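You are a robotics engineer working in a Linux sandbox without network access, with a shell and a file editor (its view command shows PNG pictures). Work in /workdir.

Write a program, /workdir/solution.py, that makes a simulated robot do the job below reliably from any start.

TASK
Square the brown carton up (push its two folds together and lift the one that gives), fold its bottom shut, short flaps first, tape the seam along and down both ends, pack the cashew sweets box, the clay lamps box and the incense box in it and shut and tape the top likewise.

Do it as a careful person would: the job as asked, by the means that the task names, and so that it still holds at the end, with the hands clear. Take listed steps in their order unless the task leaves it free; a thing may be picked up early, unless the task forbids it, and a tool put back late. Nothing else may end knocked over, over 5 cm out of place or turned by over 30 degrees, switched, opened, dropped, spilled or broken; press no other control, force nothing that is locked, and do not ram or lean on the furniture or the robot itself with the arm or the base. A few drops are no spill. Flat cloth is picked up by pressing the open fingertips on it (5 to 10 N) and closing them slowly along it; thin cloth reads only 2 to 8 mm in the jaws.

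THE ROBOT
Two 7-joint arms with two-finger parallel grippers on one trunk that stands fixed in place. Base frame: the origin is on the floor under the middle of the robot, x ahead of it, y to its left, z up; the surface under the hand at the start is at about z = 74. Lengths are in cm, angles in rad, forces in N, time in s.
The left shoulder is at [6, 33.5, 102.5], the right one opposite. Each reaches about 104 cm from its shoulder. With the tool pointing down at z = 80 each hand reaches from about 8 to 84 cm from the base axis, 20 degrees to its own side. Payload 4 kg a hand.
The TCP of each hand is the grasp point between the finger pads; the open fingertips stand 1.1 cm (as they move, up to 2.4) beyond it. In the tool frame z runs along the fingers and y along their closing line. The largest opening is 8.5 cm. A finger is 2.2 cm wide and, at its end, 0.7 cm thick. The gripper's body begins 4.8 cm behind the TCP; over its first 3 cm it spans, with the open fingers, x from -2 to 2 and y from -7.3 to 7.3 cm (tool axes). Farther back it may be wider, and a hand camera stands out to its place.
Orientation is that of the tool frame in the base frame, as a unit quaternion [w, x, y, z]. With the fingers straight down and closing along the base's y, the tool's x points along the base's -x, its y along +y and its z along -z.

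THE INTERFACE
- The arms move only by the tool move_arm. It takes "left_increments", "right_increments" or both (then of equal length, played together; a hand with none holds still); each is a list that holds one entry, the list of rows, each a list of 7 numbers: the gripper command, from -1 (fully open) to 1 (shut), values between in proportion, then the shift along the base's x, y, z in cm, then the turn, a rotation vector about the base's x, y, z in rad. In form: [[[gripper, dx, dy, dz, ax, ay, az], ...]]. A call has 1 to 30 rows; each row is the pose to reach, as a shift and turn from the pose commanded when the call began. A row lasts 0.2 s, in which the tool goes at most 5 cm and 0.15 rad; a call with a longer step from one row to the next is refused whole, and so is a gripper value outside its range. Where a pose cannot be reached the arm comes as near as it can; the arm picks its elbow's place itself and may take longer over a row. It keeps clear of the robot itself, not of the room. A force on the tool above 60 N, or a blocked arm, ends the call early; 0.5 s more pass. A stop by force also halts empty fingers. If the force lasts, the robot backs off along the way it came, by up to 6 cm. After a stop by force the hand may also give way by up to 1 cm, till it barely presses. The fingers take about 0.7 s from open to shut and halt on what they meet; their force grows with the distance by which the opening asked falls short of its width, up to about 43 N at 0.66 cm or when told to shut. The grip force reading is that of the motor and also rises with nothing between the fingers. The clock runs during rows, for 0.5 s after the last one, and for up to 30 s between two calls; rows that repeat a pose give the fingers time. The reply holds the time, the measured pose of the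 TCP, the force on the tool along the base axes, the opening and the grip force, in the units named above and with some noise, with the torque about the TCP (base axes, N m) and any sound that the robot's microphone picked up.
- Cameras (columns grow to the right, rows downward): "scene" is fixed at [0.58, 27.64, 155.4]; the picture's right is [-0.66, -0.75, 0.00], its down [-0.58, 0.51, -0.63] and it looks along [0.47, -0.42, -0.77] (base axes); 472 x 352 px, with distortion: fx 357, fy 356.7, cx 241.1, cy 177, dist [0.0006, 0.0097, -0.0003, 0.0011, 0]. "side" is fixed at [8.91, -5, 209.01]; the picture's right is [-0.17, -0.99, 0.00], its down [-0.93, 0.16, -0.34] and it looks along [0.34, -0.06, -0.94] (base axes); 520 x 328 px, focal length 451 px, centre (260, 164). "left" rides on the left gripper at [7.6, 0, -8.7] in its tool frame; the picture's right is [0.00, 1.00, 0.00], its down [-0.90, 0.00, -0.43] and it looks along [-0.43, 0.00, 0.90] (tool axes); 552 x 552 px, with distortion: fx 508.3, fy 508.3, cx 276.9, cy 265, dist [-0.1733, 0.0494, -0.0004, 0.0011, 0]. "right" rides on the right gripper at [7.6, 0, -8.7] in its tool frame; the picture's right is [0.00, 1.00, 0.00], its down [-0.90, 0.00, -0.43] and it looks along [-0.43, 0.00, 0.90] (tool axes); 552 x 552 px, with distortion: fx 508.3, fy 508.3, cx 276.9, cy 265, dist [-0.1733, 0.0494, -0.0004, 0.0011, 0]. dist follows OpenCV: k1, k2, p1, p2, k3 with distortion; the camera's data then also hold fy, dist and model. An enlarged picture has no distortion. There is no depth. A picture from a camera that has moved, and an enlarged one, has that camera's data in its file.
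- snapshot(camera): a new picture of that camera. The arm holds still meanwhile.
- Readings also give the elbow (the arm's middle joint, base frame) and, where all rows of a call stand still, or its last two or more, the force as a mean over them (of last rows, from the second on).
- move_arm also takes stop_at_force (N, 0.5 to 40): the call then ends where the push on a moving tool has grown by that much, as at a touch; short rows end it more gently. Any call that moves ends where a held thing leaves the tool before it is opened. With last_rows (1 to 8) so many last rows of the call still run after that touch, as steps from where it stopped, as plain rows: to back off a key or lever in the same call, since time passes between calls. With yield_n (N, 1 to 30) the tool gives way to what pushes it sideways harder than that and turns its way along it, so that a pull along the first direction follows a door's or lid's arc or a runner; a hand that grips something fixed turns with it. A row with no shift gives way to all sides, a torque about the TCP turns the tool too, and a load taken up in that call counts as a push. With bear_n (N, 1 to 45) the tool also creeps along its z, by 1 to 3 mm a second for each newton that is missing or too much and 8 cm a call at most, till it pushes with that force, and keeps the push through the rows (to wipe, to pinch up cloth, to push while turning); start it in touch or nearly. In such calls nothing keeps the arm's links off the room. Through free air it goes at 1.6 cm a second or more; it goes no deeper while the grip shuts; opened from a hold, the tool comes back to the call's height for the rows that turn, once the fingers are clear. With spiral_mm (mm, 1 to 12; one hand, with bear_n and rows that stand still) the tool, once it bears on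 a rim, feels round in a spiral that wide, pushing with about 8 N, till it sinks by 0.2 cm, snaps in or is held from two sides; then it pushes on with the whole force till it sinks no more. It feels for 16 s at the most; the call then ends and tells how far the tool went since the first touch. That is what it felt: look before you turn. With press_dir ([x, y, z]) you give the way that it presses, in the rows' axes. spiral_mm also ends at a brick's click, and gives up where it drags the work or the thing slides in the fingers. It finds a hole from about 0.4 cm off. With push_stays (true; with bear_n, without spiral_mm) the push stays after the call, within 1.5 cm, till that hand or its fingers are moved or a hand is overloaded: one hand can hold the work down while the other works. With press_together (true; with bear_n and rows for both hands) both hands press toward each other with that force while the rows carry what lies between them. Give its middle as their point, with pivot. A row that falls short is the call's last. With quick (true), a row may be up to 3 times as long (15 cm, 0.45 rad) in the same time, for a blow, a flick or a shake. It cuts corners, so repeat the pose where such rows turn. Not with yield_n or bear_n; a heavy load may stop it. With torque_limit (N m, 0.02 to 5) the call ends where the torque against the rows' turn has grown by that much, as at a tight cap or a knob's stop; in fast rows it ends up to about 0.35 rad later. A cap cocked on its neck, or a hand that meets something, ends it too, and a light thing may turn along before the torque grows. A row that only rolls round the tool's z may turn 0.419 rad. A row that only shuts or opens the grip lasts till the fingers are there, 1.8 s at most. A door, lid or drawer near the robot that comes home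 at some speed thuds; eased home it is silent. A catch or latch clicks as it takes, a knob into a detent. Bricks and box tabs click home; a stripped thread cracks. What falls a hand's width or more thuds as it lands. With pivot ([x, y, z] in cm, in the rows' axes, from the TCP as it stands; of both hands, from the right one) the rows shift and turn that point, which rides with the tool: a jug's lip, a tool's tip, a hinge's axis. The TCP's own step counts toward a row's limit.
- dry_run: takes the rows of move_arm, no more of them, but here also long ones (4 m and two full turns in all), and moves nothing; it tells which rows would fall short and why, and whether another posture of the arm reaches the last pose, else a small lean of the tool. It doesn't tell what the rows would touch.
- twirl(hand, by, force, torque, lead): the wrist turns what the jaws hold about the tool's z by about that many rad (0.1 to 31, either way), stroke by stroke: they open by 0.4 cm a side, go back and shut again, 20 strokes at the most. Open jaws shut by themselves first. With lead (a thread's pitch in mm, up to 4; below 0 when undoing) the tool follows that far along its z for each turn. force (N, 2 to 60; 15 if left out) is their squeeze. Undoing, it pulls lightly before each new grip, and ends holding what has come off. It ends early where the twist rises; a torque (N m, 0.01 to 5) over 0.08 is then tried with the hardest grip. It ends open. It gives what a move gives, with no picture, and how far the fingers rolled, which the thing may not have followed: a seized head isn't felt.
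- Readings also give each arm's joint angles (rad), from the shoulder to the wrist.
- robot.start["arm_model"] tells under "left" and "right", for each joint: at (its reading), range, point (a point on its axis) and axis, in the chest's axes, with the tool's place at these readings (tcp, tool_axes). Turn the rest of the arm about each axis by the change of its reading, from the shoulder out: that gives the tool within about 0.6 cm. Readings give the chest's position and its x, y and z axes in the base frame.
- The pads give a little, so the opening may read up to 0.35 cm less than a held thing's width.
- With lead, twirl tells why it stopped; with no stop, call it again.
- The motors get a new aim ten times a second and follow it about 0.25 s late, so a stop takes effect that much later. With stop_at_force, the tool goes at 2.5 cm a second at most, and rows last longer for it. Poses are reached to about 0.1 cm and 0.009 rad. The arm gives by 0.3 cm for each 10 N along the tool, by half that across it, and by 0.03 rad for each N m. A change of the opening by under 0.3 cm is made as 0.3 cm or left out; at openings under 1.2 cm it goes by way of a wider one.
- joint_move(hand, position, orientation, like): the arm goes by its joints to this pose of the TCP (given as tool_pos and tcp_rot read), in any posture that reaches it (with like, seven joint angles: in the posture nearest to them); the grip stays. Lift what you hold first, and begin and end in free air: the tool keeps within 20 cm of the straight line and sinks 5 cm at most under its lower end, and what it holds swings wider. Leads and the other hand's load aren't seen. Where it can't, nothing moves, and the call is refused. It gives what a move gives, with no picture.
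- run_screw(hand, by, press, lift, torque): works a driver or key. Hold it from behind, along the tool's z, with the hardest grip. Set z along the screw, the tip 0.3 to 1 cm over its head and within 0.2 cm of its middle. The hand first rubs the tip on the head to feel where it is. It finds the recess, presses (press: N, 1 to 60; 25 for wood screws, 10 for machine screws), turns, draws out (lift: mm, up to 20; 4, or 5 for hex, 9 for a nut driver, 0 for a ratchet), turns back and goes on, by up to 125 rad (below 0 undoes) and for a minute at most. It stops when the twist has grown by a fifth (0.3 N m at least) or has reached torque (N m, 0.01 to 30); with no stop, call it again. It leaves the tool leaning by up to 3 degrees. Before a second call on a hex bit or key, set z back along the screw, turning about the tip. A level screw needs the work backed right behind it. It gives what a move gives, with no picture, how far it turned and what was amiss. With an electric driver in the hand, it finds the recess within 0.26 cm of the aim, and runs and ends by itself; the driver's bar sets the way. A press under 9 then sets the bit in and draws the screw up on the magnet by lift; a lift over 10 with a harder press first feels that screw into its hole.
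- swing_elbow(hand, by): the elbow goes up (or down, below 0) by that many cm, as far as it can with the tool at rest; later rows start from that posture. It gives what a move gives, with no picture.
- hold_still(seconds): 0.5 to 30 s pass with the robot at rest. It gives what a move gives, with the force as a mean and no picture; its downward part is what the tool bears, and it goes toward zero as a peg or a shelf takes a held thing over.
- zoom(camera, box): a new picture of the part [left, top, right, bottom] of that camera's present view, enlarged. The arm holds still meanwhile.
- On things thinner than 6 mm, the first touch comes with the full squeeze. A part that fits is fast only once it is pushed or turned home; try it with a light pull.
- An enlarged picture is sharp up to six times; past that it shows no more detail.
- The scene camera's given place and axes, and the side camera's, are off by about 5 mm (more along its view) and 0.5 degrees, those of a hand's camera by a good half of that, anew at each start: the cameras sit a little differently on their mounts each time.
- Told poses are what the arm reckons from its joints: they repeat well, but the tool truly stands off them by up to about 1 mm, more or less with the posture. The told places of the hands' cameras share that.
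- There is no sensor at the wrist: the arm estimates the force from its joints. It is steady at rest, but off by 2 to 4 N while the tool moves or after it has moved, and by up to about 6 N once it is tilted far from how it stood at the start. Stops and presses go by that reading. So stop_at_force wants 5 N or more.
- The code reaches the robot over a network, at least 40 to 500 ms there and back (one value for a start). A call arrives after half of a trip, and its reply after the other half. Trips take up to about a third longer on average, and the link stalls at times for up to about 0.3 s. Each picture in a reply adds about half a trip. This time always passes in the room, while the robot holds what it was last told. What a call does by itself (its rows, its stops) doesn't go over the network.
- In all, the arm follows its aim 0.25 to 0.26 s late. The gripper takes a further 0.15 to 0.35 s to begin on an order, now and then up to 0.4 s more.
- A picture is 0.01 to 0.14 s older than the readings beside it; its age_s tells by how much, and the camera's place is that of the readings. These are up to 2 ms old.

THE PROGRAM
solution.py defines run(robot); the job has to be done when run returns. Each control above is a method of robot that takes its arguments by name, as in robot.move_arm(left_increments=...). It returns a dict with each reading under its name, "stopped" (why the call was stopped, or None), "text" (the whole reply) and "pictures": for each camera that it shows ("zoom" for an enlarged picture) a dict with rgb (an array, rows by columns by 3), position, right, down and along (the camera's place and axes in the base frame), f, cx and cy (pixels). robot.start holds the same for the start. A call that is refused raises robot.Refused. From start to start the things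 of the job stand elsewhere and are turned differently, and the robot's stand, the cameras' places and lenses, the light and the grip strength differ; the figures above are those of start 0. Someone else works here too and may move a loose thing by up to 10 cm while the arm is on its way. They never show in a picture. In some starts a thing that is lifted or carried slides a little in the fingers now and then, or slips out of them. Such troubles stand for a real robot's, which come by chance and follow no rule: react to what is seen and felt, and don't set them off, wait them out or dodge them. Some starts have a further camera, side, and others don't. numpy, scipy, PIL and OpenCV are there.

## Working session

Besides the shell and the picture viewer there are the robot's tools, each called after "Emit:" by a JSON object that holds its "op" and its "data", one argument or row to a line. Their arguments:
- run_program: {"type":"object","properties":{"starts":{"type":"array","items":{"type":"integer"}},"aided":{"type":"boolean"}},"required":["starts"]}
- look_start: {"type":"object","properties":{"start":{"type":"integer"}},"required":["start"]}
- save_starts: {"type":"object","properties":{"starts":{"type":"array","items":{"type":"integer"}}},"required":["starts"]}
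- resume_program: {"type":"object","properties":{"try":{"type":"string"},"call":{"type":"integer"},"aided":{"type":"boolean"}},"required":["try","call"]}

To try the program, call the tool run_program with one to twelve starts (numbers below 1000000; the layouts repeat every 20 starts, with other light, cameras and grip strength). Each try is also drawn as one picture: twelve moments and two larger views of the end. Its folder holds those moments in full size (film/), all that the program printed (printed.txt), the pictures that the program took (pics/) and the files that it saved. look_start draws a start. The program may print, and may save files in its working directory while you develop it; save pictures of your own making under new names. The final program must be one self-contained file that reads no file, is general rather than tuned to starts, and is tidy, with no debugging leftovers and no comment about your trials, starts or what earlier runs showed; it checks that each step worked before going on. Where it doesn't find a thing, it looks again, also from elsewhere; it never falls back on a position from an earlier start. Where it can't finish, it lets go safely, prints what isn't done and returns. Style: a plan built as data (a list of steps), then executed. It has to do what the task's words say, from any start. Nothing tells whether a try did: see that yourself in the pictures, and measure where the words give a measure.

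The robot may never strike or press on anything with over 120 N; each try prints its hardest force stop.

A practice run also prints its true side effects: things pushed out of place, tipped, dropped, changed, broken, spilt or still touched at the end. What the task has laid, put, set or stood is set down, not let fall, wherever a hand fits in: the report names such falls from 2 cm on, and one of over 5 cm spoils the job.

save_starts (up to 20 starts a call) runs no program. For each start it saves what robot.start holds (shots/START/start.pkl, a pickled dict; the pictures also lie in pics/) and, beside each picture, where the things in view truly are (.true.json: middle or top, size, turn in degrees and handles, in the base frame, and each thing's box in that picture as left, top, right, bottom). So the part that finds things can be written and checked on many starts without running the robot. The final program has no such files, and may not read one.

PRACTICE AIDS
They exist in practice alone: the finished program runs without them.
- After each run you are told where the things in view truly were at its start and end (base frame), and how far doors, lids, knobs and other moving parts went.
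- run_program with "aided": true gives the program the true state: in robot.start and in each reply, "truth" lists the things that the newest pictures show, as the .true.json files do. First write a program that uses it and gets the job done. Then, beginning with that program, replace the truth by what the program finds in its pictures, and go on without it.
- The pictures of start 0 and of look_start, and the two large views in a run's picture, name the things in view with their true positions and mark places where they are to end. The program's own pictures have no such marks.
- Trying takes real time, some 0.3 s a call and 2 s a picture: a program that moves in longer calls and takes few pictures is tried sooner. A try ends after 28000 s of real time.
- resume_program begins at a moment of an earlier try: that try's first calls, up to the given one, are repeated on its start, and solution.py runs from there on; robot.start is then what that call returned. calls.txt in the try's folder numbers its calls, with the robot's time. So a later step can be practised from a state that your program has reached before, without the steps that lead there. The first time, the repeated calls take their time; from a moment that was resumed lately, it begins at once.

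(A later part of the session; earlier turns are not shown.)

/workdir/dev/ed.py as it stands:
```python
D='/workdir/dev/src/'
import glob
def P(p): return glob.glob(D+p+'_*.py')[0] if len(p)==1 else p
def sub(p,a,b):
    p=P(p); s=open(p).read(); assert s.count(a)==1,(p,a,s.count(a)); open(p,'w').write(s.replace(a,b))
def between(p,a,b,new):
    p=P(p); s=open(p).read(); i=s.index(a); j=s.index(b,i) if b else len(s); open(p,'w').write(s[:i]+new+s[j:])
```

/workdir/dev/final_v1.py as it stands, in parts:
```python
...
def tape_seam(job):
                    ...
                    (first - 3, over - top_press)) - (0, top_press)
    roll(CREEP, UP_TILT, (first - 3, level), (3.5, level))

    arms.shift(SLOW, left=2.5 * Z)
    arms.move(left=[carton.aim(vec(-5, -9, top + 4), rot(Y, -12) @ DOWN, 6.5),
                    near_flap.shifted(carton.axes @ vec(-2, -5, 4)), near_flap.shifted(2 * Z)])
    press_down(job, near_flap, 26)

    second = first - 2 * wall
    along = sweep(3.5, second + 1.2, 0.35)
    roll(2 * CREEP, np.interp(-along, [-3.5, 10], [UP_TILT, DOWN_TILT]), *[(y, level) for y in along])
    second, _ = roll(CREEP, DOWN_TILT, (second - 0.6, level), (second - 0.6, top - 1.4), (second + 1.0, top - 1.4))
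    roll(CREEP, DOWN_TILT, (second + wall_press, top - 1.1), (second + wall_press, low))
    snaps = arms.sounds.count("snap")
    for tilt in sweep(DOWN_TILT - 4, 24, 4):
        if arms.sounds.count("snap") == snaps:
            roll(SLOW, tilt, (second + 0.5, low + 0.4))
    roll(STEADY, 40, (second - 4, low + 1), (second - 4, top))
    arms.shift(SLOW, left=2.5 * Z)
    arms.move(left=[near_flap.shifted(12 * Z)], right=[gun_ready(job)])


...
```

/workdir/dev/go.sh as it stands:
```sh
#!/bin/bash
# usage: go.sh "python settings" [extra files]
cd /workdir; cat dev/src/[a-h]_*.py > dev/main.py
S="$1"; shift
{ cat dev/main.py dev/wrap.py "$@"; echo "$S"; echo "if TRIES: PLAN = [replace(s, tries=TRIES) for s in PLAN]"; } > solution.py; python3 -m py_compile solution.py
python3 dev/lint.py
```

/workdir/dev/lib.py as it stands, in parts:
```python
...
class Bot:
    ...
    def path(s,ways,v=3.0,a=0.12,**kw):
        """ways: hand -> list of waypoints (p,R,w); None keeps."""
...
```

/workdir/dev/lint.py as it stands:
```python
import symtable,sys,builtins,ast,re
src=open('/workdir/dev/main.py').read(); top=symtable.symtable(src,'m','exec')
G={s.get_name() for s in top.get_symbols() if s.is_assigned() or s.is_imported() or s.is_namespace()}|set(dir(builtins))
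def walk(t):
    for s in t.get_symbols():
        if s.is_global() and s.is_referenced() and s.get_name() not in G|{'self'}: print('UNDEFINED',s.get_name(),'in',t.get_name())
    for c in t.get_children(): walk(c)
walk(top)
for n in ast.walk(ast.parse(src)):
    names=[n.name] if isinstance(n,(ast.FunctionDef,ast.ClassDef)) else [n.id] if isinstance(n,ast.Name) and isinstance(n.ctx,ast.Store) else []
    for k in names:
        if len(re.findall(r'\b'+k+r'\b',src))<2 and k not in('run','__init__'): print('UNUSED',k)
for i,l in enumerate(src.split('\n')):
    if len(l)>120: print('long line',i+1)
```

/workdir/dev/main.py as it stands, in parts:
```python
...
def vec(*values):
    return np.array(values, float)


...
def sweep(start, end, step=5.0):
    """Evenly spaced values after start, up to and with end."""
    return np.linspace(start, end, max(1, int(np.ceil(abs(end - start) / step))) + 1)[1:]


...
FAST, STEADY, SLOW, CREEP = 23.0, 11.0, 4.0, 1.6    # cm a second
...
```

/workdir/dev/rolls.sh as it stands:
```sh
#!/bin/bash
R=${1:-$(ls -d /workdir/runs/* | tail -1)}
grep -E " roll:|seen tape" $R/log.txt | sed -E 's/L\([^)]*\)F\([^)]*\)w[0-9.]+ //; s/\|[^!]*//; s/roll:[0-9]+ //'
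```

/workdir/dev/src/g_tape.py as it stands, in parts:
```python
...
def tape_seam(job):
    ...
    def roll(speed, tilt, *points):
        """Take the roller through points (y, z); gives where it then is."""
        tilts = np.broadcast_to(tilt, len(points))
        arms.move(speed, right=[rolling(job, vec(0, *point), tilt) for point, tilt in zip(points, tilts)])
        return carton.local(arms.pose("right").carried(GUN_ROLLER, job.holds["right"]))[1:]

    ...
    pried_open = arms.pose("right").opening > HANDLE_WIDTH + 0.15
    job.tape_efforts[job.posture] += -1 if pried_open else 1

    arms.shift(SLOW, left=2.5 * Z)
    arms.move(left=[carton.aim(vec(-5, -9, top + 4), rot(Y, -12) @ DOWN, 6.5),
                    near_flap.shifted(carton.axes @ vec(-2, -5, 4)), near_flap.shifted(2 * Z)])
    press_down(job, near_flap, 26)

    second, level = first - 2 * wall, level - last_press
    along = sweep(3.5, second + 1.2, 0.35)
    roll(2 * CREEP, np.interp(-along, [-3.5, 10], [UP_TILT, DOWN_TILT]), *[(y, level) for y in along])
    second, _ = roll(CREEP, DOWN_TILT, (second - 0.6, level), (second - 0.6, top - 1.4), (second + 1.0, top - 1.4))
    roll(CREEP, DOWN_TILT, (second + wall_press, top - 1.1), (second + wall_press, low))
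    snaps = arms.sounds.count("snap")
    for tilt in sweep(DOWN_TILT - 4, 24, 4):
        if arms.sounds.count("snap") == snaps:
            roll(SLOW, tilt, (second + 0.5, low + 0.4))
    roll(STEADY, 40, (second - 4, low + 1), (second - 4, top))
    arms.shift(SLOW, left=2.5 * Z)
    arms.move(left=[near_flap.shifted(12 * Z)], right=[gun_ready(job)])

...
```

Emit:
{"op": "resume_program", "data": {
  "try": "066_start101",
  "call": 127
}}

```text
start 101: the program crashed; ended at 233 s after 0 calls; force stops 0; side effects: gift tape gun is still touched; picture: runs/072_start101/film.png
truly, at the start (base frame, cm): brown carton middle [40.1, -16.2, 74.2], turned -65.0 degrees; cashew sweets box middle [32.2, 14.6, 75.7], turned -78.0 degrees; brown carton inside top [36.0, -18.1, 82.8], turned -65.0 degrees; clay lamps box middle [43.4, 11.9, 75.9], turned -61.0 degrees; incense box middle [56.7, 13.3, 75.2], turned -124.0 degrees; brown carton back top flap middle [55.7, -27.8, 75.2], turned to 0.0 degrees (shut 90.0, open 0.0); brown carton back wall middle [47.2, -31.7, 75.2], turned to 178.0 degrees (shut 90.0, open 0.0); carton leaflet middle [75.9, -23.0, 87.3], turned -78.0 degrees; brown carton back bottom flap middle [38.6, -35.6, 75.2], turned to 0.0 degrees (shut 90.0, open 0.0); brown carton front top flap middle [48.6, -12.3, 74.2], turned to 0.0 degrees (shut 90.0, open 0.0); brown carton left top flap middle [46.8, -9.3, 74.9], turned to 0.0 degrees (shut 90.0, open 0.0); brown carton left wall middle [38.6, -13.1, 74.9], turned to 2.0 degrees (shut 90.0, open 0.0); red tape gun middle [43.9, -55.6, 76.9], turned 10.0 degrees; brown carton front bottom flap middle [31.6, -20.2, 74.2], turned to 0.0 degrees (shut 90.0, open 0.0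); brown carton left bottom flap middle [30.5, -16.8, 74.9], turned to 0.0 degrees (shut 90.0, open 0.0)
truly, at the end (base frame, cm): brown carton middle [42.1, -10.7, 87.6], turned -145.0 degrees; cashew sweets box middle [42.7, 26.5, 75.7], turned 0.0 degrees; brown carton inside top [47.0, -17.9, 92.1], turned -145.0 degrees; clay lamps box middle [44.3, 37.0, 75.9], turned 0.0 degrees; incense box middle [63.6, 18.8, 75.2], turned 90.0 degrees; red tape gun middle [51.3, -48.8, 94.3], turned 17.0 degrees; brown carton front bottom flap middle [44.0, -13.5, 95.5], turned to 50.3 degrees (shut 90.0, open 0.0); brown carton back wall middle [52.0, -25.0, 87.6], turned to 90.0 degrees (shut 90.0, open 0.0); brown carton back bottom flap middle [50.1, -22.4, 95.6], turned to 48.6 degrees (shut 90.0, open 0.0); brown carton left bottom flap middle [53.5, -13.4, 92.5], turned to 87.2 degrees (shut 90.0, open 0.0); brown carton right bottom flap middle [40.6, -22.3, 92.5], turned to 87.4 degrees (shut 90.0, open 0.0); brown carton right wall middle [37.0, -24.8, 87.6], turned to 90.0 degrees (shut 90.0, open 0.0); brown carton left wall middle [57.1, -11.0, 87.6], turned to 90.0 degrees (shut 90.0, open 0.0); brown carton back top flap middle [51.9, -25.0, 78.3], turned to 1.1 degrees (shut 90.0, open 0.0); brown carton right top flap middle [37.0, -24.8, 78.7], turned to -0.0 degrees (shut 90.0, open 0.0); brown carton left top flap middle [57.1, -11.0, 78.7], turned to 0.0 degrees (shut 90.0, open 0.0)
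truly, parts that move: brown carton back top flap turns from 90 (shut) to 0 (open) degrees: 0 at the start, 0 to 1.1 on the way, 1.1 at the end; brown carton back wall turns from 90 (shut) to 0 (open) degrees: 178 at the start, 90 to 178 on the way, 90 at the end; brown carton back bottom flap turns from 90 (shut) to 0 (open) degrees: 0 at the start, 0 to 48.6 on the way, 48.6 at the end; brown carton front top flap turns from 90 (shut) to 0 (open) degrees: 0 at the start, 0 to 0 on the way, 0 at the end; brown carton left top flap turns from 90 (shut) to 0 (open) degrees: 0 at the start, 0 to 0 on the way, 0 at the end; brown carton left wall turns from 90 (shut) to 0 (open) degrees: 2 at the start, 2 to 90 on the way, 90 at the end; brown carton front bottom flap turns from 90 (shut) to 0 (open) degrees: 0 at the start, 0 to 50.3 on the way, 50.3 at the end; brown carton left bottom flap turns from 90 (shut) to 0 (open) degrees: 0 at the start, 0 to 87.2 on the way, 87.2 at the end
Traceback (most recent call last):
  File "solution.py", line 1946, in <module>
    GUN_ROLLER = GUN_ROLLER + DZ * X
                              ^^
NameError: name 'DZ' is not defined. Did you mean: 'Z'?
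```

```bash
cd /workdir; dev/rolls.sh
```

```text
grep: /workdir/runs/072_start101/log.txt: No such file or directory
```

```bash
cd /workdir/dev; python3 - <<'EOF'
from ed import *
between('g', 'TAPE_DOWN = 4.7', '\n\ndef gun_look', '''TAPE_DOWN = 4.7                         # how far down each end the roller goes
ROLLER_PRESSES = vec(1.3, 0.35, 0.6)    # how far it is aimed into the walls, the seam's start and its rest
UP_TILT, DOWN_TILT = 10, 52             # of the handle, going up the first end and down the second
TAPE_CONTRAST = 0.22
''')
EOF
sed -n 8,17p src/g_tape.py; cd ..; dev/go.sh "RESUME=('066_start101',127); LAST=8; TRIES=1; GUN_ROLLER=GUN_ROLLER-0.45*X"
```

```text
HAND_POINTS = np.array([(0, 2.5, -4), (0, -2.5, -4), (0, 0, -12), (0, 0, -20), CAMERA_AT])
TAPE_DOWN = 4.7                         # how far down each end the roller goes
ROLLER_PRESSES = vec(1.3, 0.35, 0.6)    # how far it is aimed into the walls, the seam's start and its rest
UP_TILT, DOWN_TILT = 10, 52             # of the handle, going up the first end and down the second
TAPE_CONTRAST = 0.22


def gun_look(place):
    return above(Place(*place.world(vec(3, -1, 0))[:2], np.clip(place.turn, -30, 20)), 38)
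```

Emit:
{"op": "resume_program", "data": {
  "try": "066_start101",
  "call": 127
}}

```text
start 101: the program ran to its end; ended at 307 s after 32 calls; force stops 0; side effects: gift tape gun is still touched; picture: runs/073_start101/film.png
truly, at the start (base frame, cm): brown carton middle [40.1, -16.2, 74.2], turned -65.0 degrees; cashew sweets box middle [32.2, 14.6, 75.7], turned -78.0 degrees; brown carton inside top [36.0, -18.1, 82.8], turned -65.0 degrees; clay lamps box middle [43.4, 11.9, 75.9], turned -61.0 degrees; incense box middle [56.7, 13.3, 75.2], turned -124.0 degrees; brown carton back top flap middle [55.7, -27.8, 75.2], turned to 0.0 degrees (shut 90.0, open 0.0); brown carton back wall middle [47.2, -31.7, 75.2], turned to 178.0 degrees (shut 90.0, open 0.0); carton leaflet middle [75.9, -23.0, 87.3], turned -78.0 degrees; brown carton back bottom flap middle [38.6, -35.6, 75.2], turned to 0.0 degrees (shut 90.0, open 0.0); brown carton front top flap middle [48.6, -12.3, 74.2], turned to 0.0 degrees (shut 90.0, open 0.0); brown carton left top flap middle [46.8, -9.3, 74.9], turned to 0.0 degrees (shut 90.0, open 0.0); brown carton left wall middle [38.6, -13.1, 74.9], turned to 2.0 degrees (shut 90.0, open 0.0); red tape gun middle [43.9, -55.6, 76.9], turned 10.0 degrees; brown carton front bottom flap middle [31.6, -20.2, 74.2], turned to 0.0 degrees (shut 90.0, open 0.0); brown carton left bottom flap middle [30.5, -16.8, 74.9], turned to 0.0 degrees (shut 90.0, open 0.0)
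truly, at the end (base frame, cm): brown carton middle [42.1, -10.7, 87.6], turned -145.0 degrees; cashew sweets box middle [42.7, 26.5, 75.7], turned 0.0 degrees; brown carton inside top [47.0, -17.8, 92.1], turned -145.0 degrees; incense box middle [63.6, 18.8, 75.2], turned 90.0 degrees; red tape gun middle [51.4, -49.2, 93.9], turned -2.0 degrees; brown carton back wall middle [51.8, -25.0, 87.6], turned to 90.5 degrees (shut 90.0, open 0.0); brown carton left bottom flap middle [53.4, -13.4, 92.3], turned to 90.0 degrees (shut 90.0, open 0.0); brown carton front bottom flap middle [44.5, -14.2, 92.7], turned to 90.3 degrees (shut 90.0, open 0.0); brown carton back bottom flap middle [49.4, -21.5, 92.7], turned to 90.2 degrees (shut 90.0, open 0.0); brown carton right bottom flap middle [40.5, -22.3, 92.3], turned to 90.0 degrees (shut 90.0, open 0.0); brown carton right wall middle [36.9, -24.8, 87.6], turned to 89.5 degrees (shut 90.0, open 0.0); brown carton back top flap middle [51.8, -25.0, 78.3], turned to 1.0 degrees (shut 90.0, open 0.0); brown carton left wall middle [57.0, -10.9, 87.6], turned to 89.5 degrees (shut 90.0, open 0.0); brown carton right top flap middle [36.9, -24.7, 78.7], turned to -0.0 degrees (shut 90.0, open 0.0); brown carton left top flap middle [57.0, -10.9, 78.7], turned to 0.0 degrees (shut 90.0, open 0.0); carton leaflet middle [75.9, -23.0, 87.3], turned -78.0 degrees
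truly, parts that move: brown carton back top flap turns from 90 (shut) to 0 (open) degrees: 0 at the start, 0 to 1.9 on the way, 1 at the end; brown carton back wall turns from 90 (shut) to 0 (open) degrees: 178 at the start, 90 to 178 on the way, 90.5 at the end; brown carton back bottom flap turns from 90 (shut) to 0 (open) degrees: 0 at the start, 0 to 90.3 on the way, 90.2 at the end; brown carton front top flap turns from 90 (shut) to 0 (open) degrees: 0 at the start, -0.5 to 1.6 on the way, 1.5 at the end; brown carton left top flap turns from 90 (shut) to 0 (open) degrees: 0 at the start, 0 to 0 on the way, 0 at the end; brown carton left wall turns from 90 (shut) to 0 (open) degrees: 2 at the start, 2 to 90 on the way, 89.5 at the end; brown carton front bottom flap turns from 90 (shut) to 0 (open) degrees: 0 at the start, 0 to 90.3 on the way, 90.3 at the end; brown carton left bottom flap turns from 90 (shut) to 0 (open) degrees: 0 at the start, 0 to 90 on the way, 90 at the end
FAILED step 8 tape the bottom seam at call 159, 306.6 s
```

```bash
cd /workdir; dev/rolls.sh; dev/go.sh "RESUME=('066_start101',127); LAST=8; TRIES=1; GUN_ROLLER=GUN_ROLLER+0.45*X"
```

```text
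135 245s R(58.1,-11.0,107.1)F(4,1,-4)w2.2 
136 251s R(56.1,-12.3,113.4)F(4,1,9)w2.2 ! heard: rip, rip, rip, rip
137 257s R(50.3,-16.4,113.4)F(3,-0,5)w2.2 ! heard: rip, rip, rip, rip
147 277s R(41.6,-22.3,112.5)F(3,-0,5)w2.2 ! heard: rip, rip
148 284s R(33.3,-28.0,110.2)F(2,-2,2)w2.2 ! heard: rip, rip, rip
149 289s R(26.6,-32.6,108.2)F(0,-1,-1)w2.2 ! heard: rip
150 294s R(26.3,-32.8,105.5)F(-1,-2,-3)w2.4 ! heard: snap, rip
151 297s R(26.9,-32.4,102.2)F(-2,-3,-2)w2.6 ! heard: rip
152 298s R(28.0,-31.6,104.3)F(-0,-3,-6)w2.5 ! heard: snap
153 300s R(25.3,-33.4,109.2)F(0,0,-2)w2.2 
   seen tape [0.05 0.5  0.49 0.49 0.55 0.59 0.66 0.69 0.7  0.74 0.69 0.73]
```

Emit:
{"op": "resume_program", "data": {
  "try": "066_start101",
  "call": 127
}}

```text
start 101: the program ran to its end; ended at 305 s after 30 calls; force stops 0; side effects: gift tape gun is still touched; picture: runs/074_start101/film.png
truly, at the start (base frame, cm): brown carton middle [40.1, -16.2, 74.2], turned -65.0 degrees; cashew sweets box middle [32.2, 14.6, 75.7], turned -78.0 degrees; brown carton inside top [36.0, -18.1, 82.8], turned -65.0 degrees; clay lamps box middle [43.4, 11.9, 75.9], turned -61.0 degrees; incense box middle [56.7, 13.3, 75.2], turned -124.0 degrees; brown carton back top flap middle [55.7, -27.8, 75.2], turned to 0.0 degrees (shut 90.0, open 0.0); brown carton back wall middle [47.2, -31.7, 75.2], turned to 178.0 degrees (shut 90.0, open 0.0); carton leaflet middle [75.9, -23.0, 87.3], turned -78.0 degrees; brown carton back bottom flap middle [38.6, -35.6, 75.2], turned to 0.0 degrees (shut 90.0, open 0.0); brown carton front top flap middle [48.6, -12.3, 74.2], turned to 0.0 degrees (shut 90.0, open 0.0); brown carton left top flap middle [46.8, -9.3, 74.9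], turned to 0.0 degrees (shut 90.0, open 0.0); brown carton left wall middle [38.6, -13.1, 74.9], turned to 2.0 degrees (shut 90.0, open 0.0); red tape gun middle [43.9, -55.6, 76.9], turned 10.0 degrees; brown carton front bottom flap middle [31.6, -20.2, 74.2], turned to 0.0 degrees (shut 90.0, open 0.0); brown carton left bottom flap middle [30.5, -16.8, 74.9], turned to 0.0 degrees (shut 90.0, open 0.0)
truly, at the end (base frame, cm): brown carton middle [42.1, -10.7, 87.6], turned -145.0 degrees; cashew sweets box middle [42.7, 26.5, 75.7], turned 0.0 degrees; brown carton inside top [47.0, -17.9, 92.1], turned -145.0 degrees; incense box middle [63.6, 18.8, 75.2], turned 90.0 degrees; red tape gun middle [51.2, -49.2, 94.7], turned 0.0 degrees; brown carton back wall middle [51.9, -25.1, 87.6], turned to 90.5 degrees (shut 90.0, open 0.0); brown carton left bottom flap middle [53.5, -13.4, 92.3], turned to 90.0 degrees (shut 90.0, open 0.0); brown carton front bottom flap middle [44.6, -14.3, 92.7], turned to 90.3 degrees (shut 90.0, open 0.0); brown carton back bottom flap middle [49.4, -21.5, 92.7], turned to 90.2 degrees (shut 90.0, open 0.0); brown carton right bottom flap middle [40.5, -22.4, 92.3], turned to 90.0 degrees (shut 90.0, open 0.0); brown carton right wall middle [37.0, -24.8, 87.6], turned to 89.5 degrees (shut 90.0, open 0.0); brown carton left wall middle [57.0, -11.0, 87.6], turned to 89.5 degrees (shut 90.0, open 0.0); brown carton back top flap middle [51.8, -25.0, 78.3], turned to 1.2 degrees (shut 90.0, open 0.0); brown carton right top flap middle [37.0, -24.8, 78.7], turned to -0.0 degrees (shut 90.0, open 0.0); brown carton left top flap middle [57.0, -11.0, 78.7], turned to 0.0 degrees (shut 90.0, open 0.0); carton leaflet middle [75.9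, -23.0, 87.3], turned -78.0 degrees
truly, parts that move: brown carton back top flap turns from 90 (shut) to 0 (open) degrees: 0 at the start, 0 to 2.2 on the way, 1.2 at the end; brown carton back wall turns from 90 (shut) to 0 (open) degrees: 178 at the start, 90 to 178 on the way, 90.5 at the end; brown carton back bottom flap turns from 90 (shut) to 0 (open) degrees: 0 at the start, 0 to 90.3 on the way, 90.2 at the end; brown carton front top flap turns from 90 (shut) to 0 (open) degrees: 0 at the start, -0.5 to 1.2 on the way, 0.9 at the end; brown carton left top flap turns from 90 (shut) to 0 (open) degrees: 0 at the start, 0 to 0 on the way, 0 at the end; brown carton left wall turns from 90 (shut) to 0 (open) degrees: 2 at the start, 2 to 90 on the way, 89.5 at the end; brown carton front bottom flap turns from 90 (shut) to 0 (open) degrees: 0 at the start, 0 to 90.3 on the way, 90.3 at the end; brown carton left bottom flap turns from 90 (shut) to 0 (open) degrees: 0 at the start, 0 to 90 on the way, 90 at the end
done to step 8, call 157, 305.1 s
```

```bash
cd /workdir; dev/rolls.sh
```

```text
135 245s R(57.9,-11.0,107.9)F(5,1,-4)w2.2 ! heard: rip
136 251s R(56.1,-12.3,113.5)F(3,-3,1)w2.2 ! heard: rip, rip, rip
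137 256s R(50.2,-16.4,113.5)F(3,0,6)w2.2 ! heard: rip, rip, rip, rip
146 276s R(41.4,-22.4,112.4)F(3,-0,6)w2.2 ! heard: rip, rip
147 282s R(33.0,-28.1,110.0)F(3,-2,3)w2.2 ! heard: rip, rip, rip
148 288s R(26.1,-32.9,107.9)F(0,-2,-1)w2.2 ! heard: rip, rip
149 292s R(25.9,-33.0,105.9)F(-5,-3,-2)w2.2 ! heard: rip
150 295s R(26.6,-32.6,102.6)F(-2,-4,-3)w2.4 ! heard: rip, rip
151 297s R(27.8,-31.7,104.7)F(-0,-2,-3)w2.4 ! heard: snap
152 298s R(25.0,-33.6,109.8)F(3,-0,-4)w2.2 
   seen tape [0.53 0.48 0.49 0.49 0.56 0.59 0.67 0.69 0.72 0.77 0.71 0.75]
```

```bash
cd /workdir/dev; python3 - <<'EOF'
from ed import *
between('g', '    second, level = first - 2 * wall', '    roll(CREEP, DOWN_TILT, (second + wall_press, top - 1.1)', '''    second = first - 2 * wall
    along = sweep(3.5, second + 1.2, 0.35)
    leaning = np.interp(-along, [-3.5, 10], [0, 1])
    heights = level - first_press - leaning * (last_press - first_press)
    roll(2 * CREEP, UP_TILT + leaning * (DOWN_TILT - UP_TILT), *zip(along, heights))
    corner = [(second - 0.6, level - last_press), (second - 0.6, top - 1.4)]
    second, _ = roll(CREEP, DOWN_TILT, *corner, (second + 1.0, top - 1.4))
''')
sub('g', "vec(1.3, 0.35, 0.6)    # how far it is aimed into the walls, the seam's start and its rest", "vec(1.3, 0.35, 0.9)    # how far it is aimed into the walls, the seam's start and its end")
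EOF
cd ..; dev/go.sh "RESUME=('066_start101',127); LAST=8; TRIES=1; GUN_ROLLER=GUN_ROLLER-0.45*X"; sed -n '/^def tape_seam/,/^def withdraw/p' dev/src/g_tape.py
```

```text
def tape_seam(job):
    """With the left hand holding the flaps shut, roll tape up one end, along the seam and down the other.

    A further pass presses harder, or more softly if the gun pried the fingers open in this one.
    """
    arms = job.arms
    job.see_carton()
    wall_press, first_press, last_press = 1.25 ** job.tape_efforts[job.posture] * ROLLER_PRESSES
    carton, top = job.carton, job.posture.top
    wall, over, low = END + CARD / 2 + ROLLER_RADIUS, top + ROLLER_RADIUS, top - TAPE_DOWN

    def roll(speed, tilt, *points):
        """Take the roller through points (y, z); gives where it then is."""
        tilts = np.broadcast_to(tilt, len(points))
        arms.move(speed, right=[rolling(job, vec(0, *point), tilt) for point, tilt in zip(points, tilts)])
        return carton.local(arms.pose("right").carried(GUN_ROLLER, job.holds["right"]))[1:]

    def astride(height, turn):
        return carton.aim(vec(0, -5, top + height), rot(Z, turn) @ rot(Y, -30) @ DOWN, OPEN)

    near_flap = carton.aim(vec(-6.3, 0, top + 0.3), rot(Z, -28) @ rot(Y, -46) @ DOWN, 6.5)
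    arms.move(left=[astride(12, 65), astride(6.5, 65)])
    press_down(job, astride(0.1, 40), 26)

    arms.move(right=[gun_beside(job), rolling(job, vec(0, wall + 2.5, top + 3), 25),
                     rolling(job, vec(0, wall + 2.5, low), UP_TILT)])
    if not holds_gun(job):
        raise Trouble("the tape gun has turned in the fingers")
    first, _ = roll(SLOW, UP_TILT, (wall - 0.8, low))
    corner = [(first - wall_press, top + 0.4), (first - 1.7, over + 0.1), (first - 2.3, over + 0.1)]
    _, level = roll(CREEP, UP_TILT, (first - wall_press, low), *corner, (first - 3, over - first_press))
    _, level = roll(CREEP, UP_TILT, (first - 3, level - first_press), (3.5, level - first_press))
    pried_open = arms.pose("right").opening > HANDLE_WIDTH + 0.15
    job.tape_efforts[job.posture] += -1 if pried_open else 1

    arms.shift(SLOW, left=2.5 * Z)
    arms.move(left=[carton.aim(vec(-5, -9, top + 4), rot(Y, -12) @ DOWN, 6.5),
                    near_flap.shifted(carton.axes @ vec(-2, -5, 4)), near_flap.shifted(2 * Z)])
    press_down(job, near_flap, 26)

    second = first - 2 * wall
    along = sweep(3.5, second + 1.2, 0.35)
    leaning = np.interp(-along, [-3.5, 10], [0, 1])
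    heights = level - first_press - leaning * (last_press - first_press)
    roll(2 * CREEP, UP_TILT + leaning * (DOWN_TILT - UP_TILT), *zip(along, heights))
    corner = [(second - 0.6, level - last_press), (second - 0.6, top - 1.4)]
    second, _ = roll(CREEP, DOWN_TILT, *corner, (second + 1.0, top - 1.4))
    roll(CREEP, DOWN_TILT, (second + wall_press, top - 1.1), (second + wall_press, low))
    snaps = arms.sounds.count("snap")
    for tilt in sweep(DOWN_TILT - 4, 24, 4):
        if arms.sounds.count("snap") == snaps:
            roll(SLOW, tilt, (second + 0.5, low + 0.4))
    roll(STEADY, 40, (second - 4, low + 1), (second - 4, top))
    arms.shift(SLOW, left=2.5 * Z)
    arms.move(left=[near_flap.shifted(12 * Z)], right=[gun_ready(job)])


def withdraw_gun(job):
```

Emit:
{"op": "resume_program", "data": {
  "try": "066_start101",
  "call": 127
}}

```text
start 101: the program ran to its end; ended at 307 s after 30 calls; force stops 0; side effects: gift tape gun is still touched; picture: runs/075_start101/film.png
truly, at the start (base frame, cm): brown carton middle [40.1, -16.2, 74.2], turned -65.0 degrees; cashew sweets box middle [32.2, 14.6, 75.7], turned -78.0 degrees; brown carton inside top [36.0, -18.1, 82.8], turned -65.0 degrees; clay lamps box middle [43.4, 11.9, 75.9], turned -61.0 degrees; incense box middle [56.7, 13.3, 75.2], turned -124.0 degrees; brown carton back top flap middle [55.7, -27.8, 75.2], turned to 0.0 degrees (shut 90.0, open 0.0); brown carton back wall middle [47.2, -31.7, 75.2], turned to 178.0 degrees (shut 90.0, open 0.0); carton leaflet middle [75.9, -23.0, 87.3], turned -78.0 degrees; brown carton back bottom flap middle [38.6, -35.6, 75.2], turned to 0.0 degrees (shut 90.0, open 0.0); brown carton front top flap middle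 [48.6, -12.3, 74.2], turned to 0.0 degrees (shut 90.0, open 0.0); brown carton left top flap middle [46.8, -9.3, 74.9], turned to 0.0 degrees (shut 90.0, open 0.0); brown carton left wall middle [38.6, -13.1, 74.9], turned to 2.0 degrees (shut 90.0, open 0.0); red tape gun middle [43.9, -55.6, 76.9], turned 10.0 degrees; brown carton front bottom flap middle [31.6, -20.2, 74.2], turned to 0.0 degrees (shut 90.0, open 0.0); brown carton left bottom flap middle [30.5, -16.8, 74.9], turned to 0.0 degrees (shut 90.0, open 0.0)
truly, at the end (base frame, cm): brown carton middle [42.1, -10.7, 87.6], turned -145.0 degrees; cashew sweets box middle [42.7, 26.5, 75.7], turned 0.0 degrees; brown carton inside top [47.0, -17.9, 92.1], turned -145.0 degrees; incense box middle [63.6, 18.8, 75.2], turned 90.0 degrees; red tape gun middle [51.4, -49.2, 93.9], turned -2.0 degrees; brown carton back wall middle [51.9, -25.1, 87.6], turned to 90.4 degrees (shut 90.0, open 0.0); brown carton left bottom flap middle [53.5, -13.4, 92.3], turned to 90.0 degrees (shut 90.0, open 0.0); brown carton front bottom flap middle [44.6, -14.3, 92.7], turned to 90.3 degrees (shut 90.0, open 0.0); brown carton back bottom flap middle [49.4, -21.5, 92.7], turned to 90.2 degrees (shut 90.0, open 0.0); brown carton right bottom flap middle [40.5, -22.4, 92.3], turned to 90.0 degrees (shut 90.0, open 0.0); brown carton right wall middle [37.0, -24.8, 87.6], turned to 89.6 degrees (shut 90.0, open 0.0); brown carton back top flap middle [51.8, -25.0, 78.3], turned to 1.2 degrees (shut 90.0, open 0.0); brown carton left wall middle [57.0, -11.0, 87.6], turned to 89.6 degrees (shut 90.0, open 0.0); brown carton right top flap middle [37.0, -24.8, 78.7], turned to -0.0 degrees (shut 90.0, open 0.0); brown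 carton left top flap middle [57.0, -11.0, 78.7], turned to 0.0 degrees (shut 90.0, open 0.0); carton leaflet middle [75.9, -23.0, 87.3], turned -78.0 degrees
truly, parts that move: brown carton back top flap turns from 90 (shut) to 0 (open) degrees: 0 at the start, 0 to 2.2 on the way, 1.2 at the end; brown carton back wall turns from 90 (shut) to 0 (open) degrees: 178 at the start, 90 to 178 on the way, 90.4 at the end; brown carton back bottom flap turns from 90 (shut) to 0 (open) degrees: 0 at the start, 0 to 90.3 on the way, 90.2 at the end; brown carton front top flap turns from 90 (shut) to 0 (open) degrees: 0 at the start, -0.7 to 1.1 on the way, 0.8 at the end; brown carton left top flap turns from 90 (shut) to 0 (open) degrees: 0 at the start, 0 to 0 on the way, 0 at the end; brown carton left wall turns from 90 (shut) to 0 (open) degrees: 2 at the start, 2 to 90 on the way, 89.6 at the end; brown carton front bottom flap turns from 90 (shut) to 0 (open) degrees: 0 at the start, 0 to 90.3 on the way, 90.3 at the end; brown carton left bottom flap turns from 90 (shut) to 0 (open) degrees: 0 at the start, 0 to 90 on the way, 90 at the end
done to step 8, call 157, 307.0 s
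```

```bash
cd /workdir; dev/rolls.sh; dev/go.sh "RESUME=('066_start101',127); LAST=8; TRIES=1; GUN_ROLLER=GUN_ROLLER+0.45*X"
```

```text
135 245s R(58.0,-11.0,107.1)F(5,1,-2)w2.2 
136 251s R(56.2,-12.2,113.3)F(6,2,7)w2.2 ! heard: rip, rip, rip, rip
137 256s R(50.2,-16.3,113.4)F(2,0,6)w2.2 ! heard: rip, rip, rip, rip
146 277s R(41.6,-22.2,112.5)F(3,0,5)w2.2 ! heard: rip, rip
147 284s R(33.2,-28.0,109.9)F(2,-2,6)w2.2 ! heard: rip, rip, rip
148 289s R(26.6,-32.6,107.9)F(1,-2,3)w2.2 ! heard: rip, rip
149 293s R(26.3,-32.8,105.4)F(-4,-3,-4)w2.4 ! heard: rip
150 297s R(26.9,-32.4,102.1)F(-2,-4,-1)w2.6 ! heard: rip
151 298s R(28.1,-31.5,104.1)F(-0,-1,-5)w2.5 ! heard: snap
152 300s R(25.4,-33.5,109.2)F(3,-0,-2)w2.2 
   seen tape [0.53 0.48 0.48 0.48 0.55 0.59 0.65 0.69 0.72 0.76 0.7  0.74]
```

Emit:
{"op": "resume_program", "data": {
  "try": "066_start101",
  "call": 127
}}

```text
start 101: the program ran to its end; ended at 305 s after 30 calls; force stops 0; side effects: gift tape gun is still touched; picture: runs/076_start101/film.png
truly, at the start (base frame, cm): brown carton middle [40.1, -16.2, 74.2], turned -65.0 degrees; cashew sweets box middle [32.2, 14.6, 75.7], turned -78.0 degrees; brown carton inside top [36.0, -18.1, 82.8], turned -65.0 degrees; clay lamps box middle [43.4, 11.9, 75.9], turned -61.0 degrees; incense box middle [56.7, 13.3, 75.2], turned -124.0 degrees; brown carton back top flap middle [55.7, -27.8, 75.2], turned to 0.0 degrees (shut 90.0, open 0.0); brown carton back wall middle [47.2, -31.7, 75.2], turned to 178.0 degrees (shut 90.0, open 0.0); carton leaflet middle [75.9, -23.0, 87.3], turned -78.0 degrees; brown carton back bottom flap middle [38.6, -35.6, 75.2], turned to 0.0 degrees (shut 90.0, open 0.0); brown carton front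 top flap middle [48.6, -12.3, 74.2], turned to 0.0 degrees (shut 90.0, open 0.0); brown carton left top flap middle [46.8, -9.3, 74.9], turned to 0.0 degrees (shut 90.0, open 0.0); brown carton left wall middle [38.6, -13.1, 74.9], turned to 2.0 degrees (shut 90.0, open 0.0); red tape gun middle [43.9, -55.6, 76.9], turned 10.0 degrees; brown carton front bottom flap middle [31.6, -20.2, 74.2], turned to 0.0 degrees (shut 90.0, open 0.0); brown carton left bottom flap middle [30.5, -16.8, 74.9], turned to 0.0 degrees (shut 90.0, open 0.0)
truly, at the end (base frame, cm): brown carton middle [42.1, -10.7, 87.6], turned -145.0 degrees; cashew sweets box middle [42.7, 26.5, 75.7], turned 0.0 degrees; brown carton inside top [47.1, -17.9, 92.1], turned -145.0 degrees; incense box middle [63.6, 18.8, 75.2], turned 90.0 degrees; red tape gun middle [51.1, -49.1, 94.7], turned 3.0 degrees; brown carton back wall middle [51.9, -25.1, 87.6], turned to 90.5 degrees (shut 90.0, open 0.0); brown carton left bottom flap middle [53.5, -13.4, 92.3], turned to 90.0 degrees (shut 90.0, open 0.0); brown carton front bottom flap middle [44.6, -14.3, 92.7], turned to 90.3 degrees (shut 90.0, open 0.0); brown carton back bottom flap middle [49.4, -21.6, 92.7], turned to 90.2 degrees (shut 90.0, open 0.0); brown carton right bottom flap middle [40.5, -22.4, 92.3], turned to 90.0 degrees (shut 90.0, open 0.0); brown carton right wall middle [37.0, -24.8, 87.6], turned to 89.5 degrees (shut 90.0, open 0.0); brown carton left wall middle [57.0, -11.0, 87.6], turned to 89.5 degrees (shut 90.0, open 0.0); brown carton back top flap middle [51.8, -25.0, 78.3], turned to 1.2 degrees (shut 90.0, open 0.0); brown carton right top flap middle [37.0, -24.8, 78.7], turned to -0.0 degrees (shut 90.0,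 open 0.0); brown carton left top flap middle [57.0, -11.0, 78.7], turned to 0.0 degrees (shut 90.0, open 0.0); carton leaflet middle [75.9, -23.0, 87.3], turned -78.0 degrees
truly, parts that move: brown carton back top flap turns from 90 (shut) to 0 (open) degrees: 0 at the start, 0 to 2.1 on the way, 1.2 at the end; brown carton back wall turns from 90 (shut) to 0 (open) degrees: 178 at the start, 90 to 178 on the way, 90.5 at the end; brown carton back bottom flap turns from 90 (shut) to 0 (open) degrees: 0 at the start, 0 to 90.3 on the way, 90.2 at the end; brown carton front top flap turns from 90 (shut) to 0 (open) degrees: 0 at the start, -0.4 to 1.3 on the way, 0.8 at the end; brown carton left top flap turns from 90 (shut) to 0 (open) degrees: 0 at the start, 0 to 0 on the way, 0 at the end; brown carton left wall turns from 90 (shut) to 0 (open) degrees: 2 at the start, 2 to 90 on the way, 89.5 at the end; brown carton front bottom flap turns from 90 (shut) to 0 (open) degrees: 0 at the start, 0 to 90.3 on the way, 90.3 at the end; brown carton left bottom flap turns from 90 (shut) to 0 (open) degrees: 0 at the start, 0 to 90 on the way, 90 at the end
done to step 8, call 157, 305.1 s
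```

```bash
cd /workdir; dev/rolls.sh
```

```text
135 245s R(57.9,-11.1,107.9)F(6,1,-3)w2.2 ! heard: rip
136 251s R(56.0,-12.4,113.5)F(2,-3,2)w2.2 ! heard: rip, rip, rip
137 256s R(50.2,-16.4,113.5)F(3,0,6)w2.2 ! heard: rip, rip, rip, rip
146 276s R(41.4,-22.4,112.5)F(3,1,8)w2.2 ! heard: rip, rip
147 282s R(32.9,-28.2,110.0)F(3,-2,5)w2.2 ! heard: rip, rip, rip
148 288s R(26.2,-32.8,107.8)F(3,1,4)w2.2 ! heard: rip, rip
149 292s R(25.8,-33.0,105.9)F(-4,-2,-3)w2.2 ! heard: rip
150 295s R(26.5,-32.6,102.6)F(-2,-4,-3)w2.5 ! heard: rip, rip
151 297s R(27.8,-31.7,104.8)F(-1,-2,-3)w2.4 ! heard: snap
152 298s R(25.1,-33.5,109.9)F(2,0,-5)w2.2 
   seen tape [0.52 0.48 0.48 0.48 0.55 0.6  0.66 0.7  0.71 0.76 0.72 0.75]
```

```bash
cd /workdir; dev/go.sh ""; cp dev/main.py solution.py; python3 - <<'EOF'
import glob,os
from PIL import Image,ImageDraw
rows=[('064_start108',256,272),('064_start113',246,260),('065_start102',10,32),('065_start73315',10,32)]
S=210
m=Image.new('RGB',(S*6,S*len(rows)))
for r,(run,a,b) in enumerate(rows):
    fs=[f for f in sorted(glob.glob(f'runs/{run}/pics/*_left.png')) if a<=int(os.path.basename(f)[:3])<=b][:6]
    for c,f in enumerate(fs):
        im=Image.open(f).convert('RGB').resize((S,S),Image.LANCZOS); ImageDraw.Draw(im).text((2,2),run[9:]+' '+os.path.basename(f),fill=(255,255,0)); m.paste(im,(c*S,r*S))
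m.save('v/a.png')
EOF
sed -n '/^def take_box/,/^def [a-z_]*(job, name, slot/p' dev/src/e_boxes.py | head -5; grep -n "^def " dev/src/e_boxes.py
```

```text
def take_box(job, name):
    box = look_closely(job, name)
    return grip_box(job, name, box, box_hold(box.size, easiest_lean(box_grip, box)))


13:def strain(aim):
19:def box_hold(size, lean=0.0):
26:def box_grip(box, lean=0.0):
30:def box_look(box, lean):
36:def is_handy(job, name, box):
44:def free_places(job, name):
57:def free_place(job, name):
61:def easiest_lean(aim_for, box):
65:def hand_room(job, name):
75:def drag_clear(job, name):
89:def look_closely(job, name):
107:def take_box(job, name):
112:def inner_hold(job, name):
123:def retake_box(job, name):
134:def grip_box(job, name, box, hold, drop=3.5, level=0.0):
156:def see_held_box(job, points, looks):
175:def set_down(job, hand, drop, opening):
183:def put_box(job, place=None):
195:def back_off(job):
203:def park_right_hand(job):
207:def clearing_move(job, names):
221:def clear_site(job):
232:def site_is_clear(job):
237:def berth(job, name, slot):
250:def pack(job, name, slot):
274:def lean_of(hold):
278:def see_contents(job):
290:def is_packed(job, name):
298:def stroke_aside(job, name):
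304:def slide_aside(job, name):
317:def is_aside(job, name):
```

View /workdir/v/a.png

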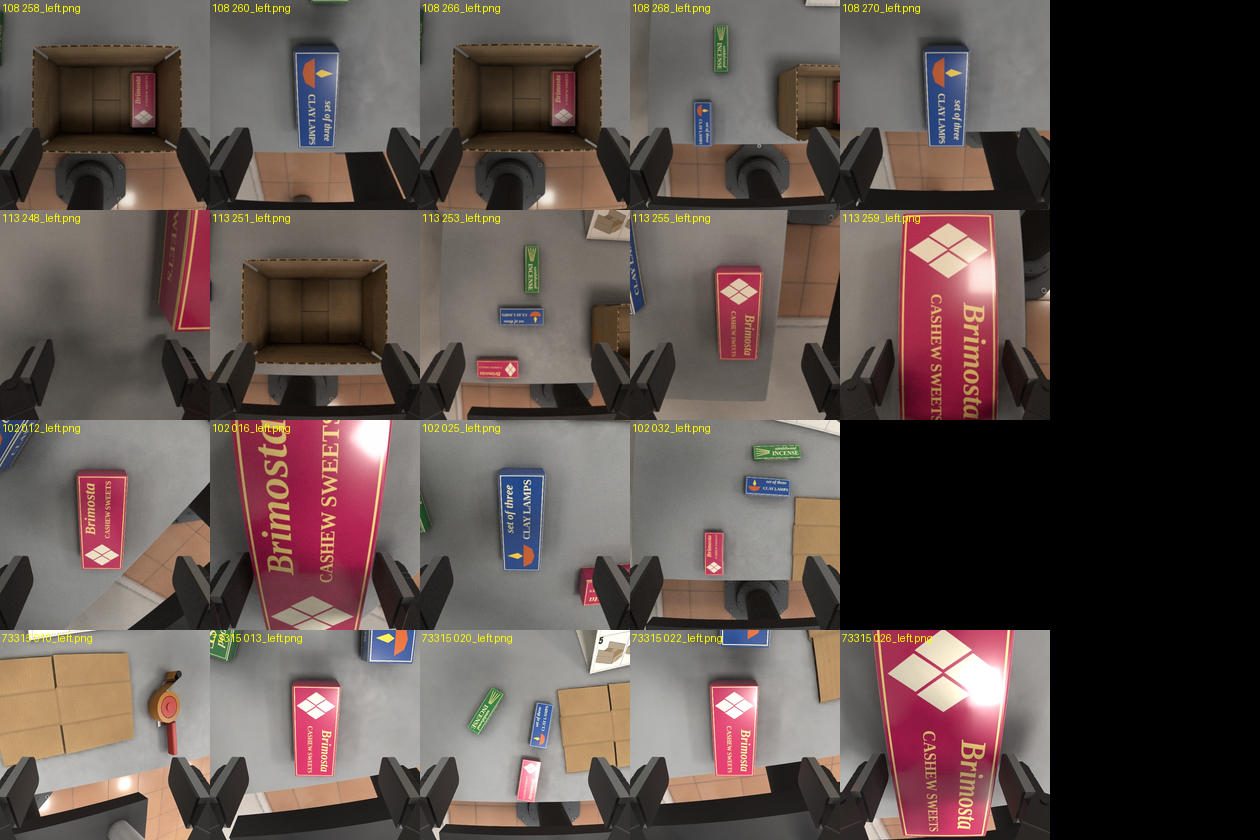

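```bash
cd /workdir && cmp dev/main.py solution.py && echo same && wc -l solution.py && grep -n -i -E "truth|open\(|import |pickle|imwrite|\.save" solution.py
```

```text
same
1771 solution.py
6:import re
7:from collections import Counter
8:from copy import copy
9:from dataclasses import astuple, dataclass, replace
10:from functools import partial
11:from itertools import product
12:from typing import Callable
14:import cv2
15:import numpy as np
16:from scipy.optimize import least_squares
17:from scipy.spatial.transform import Rotation
```

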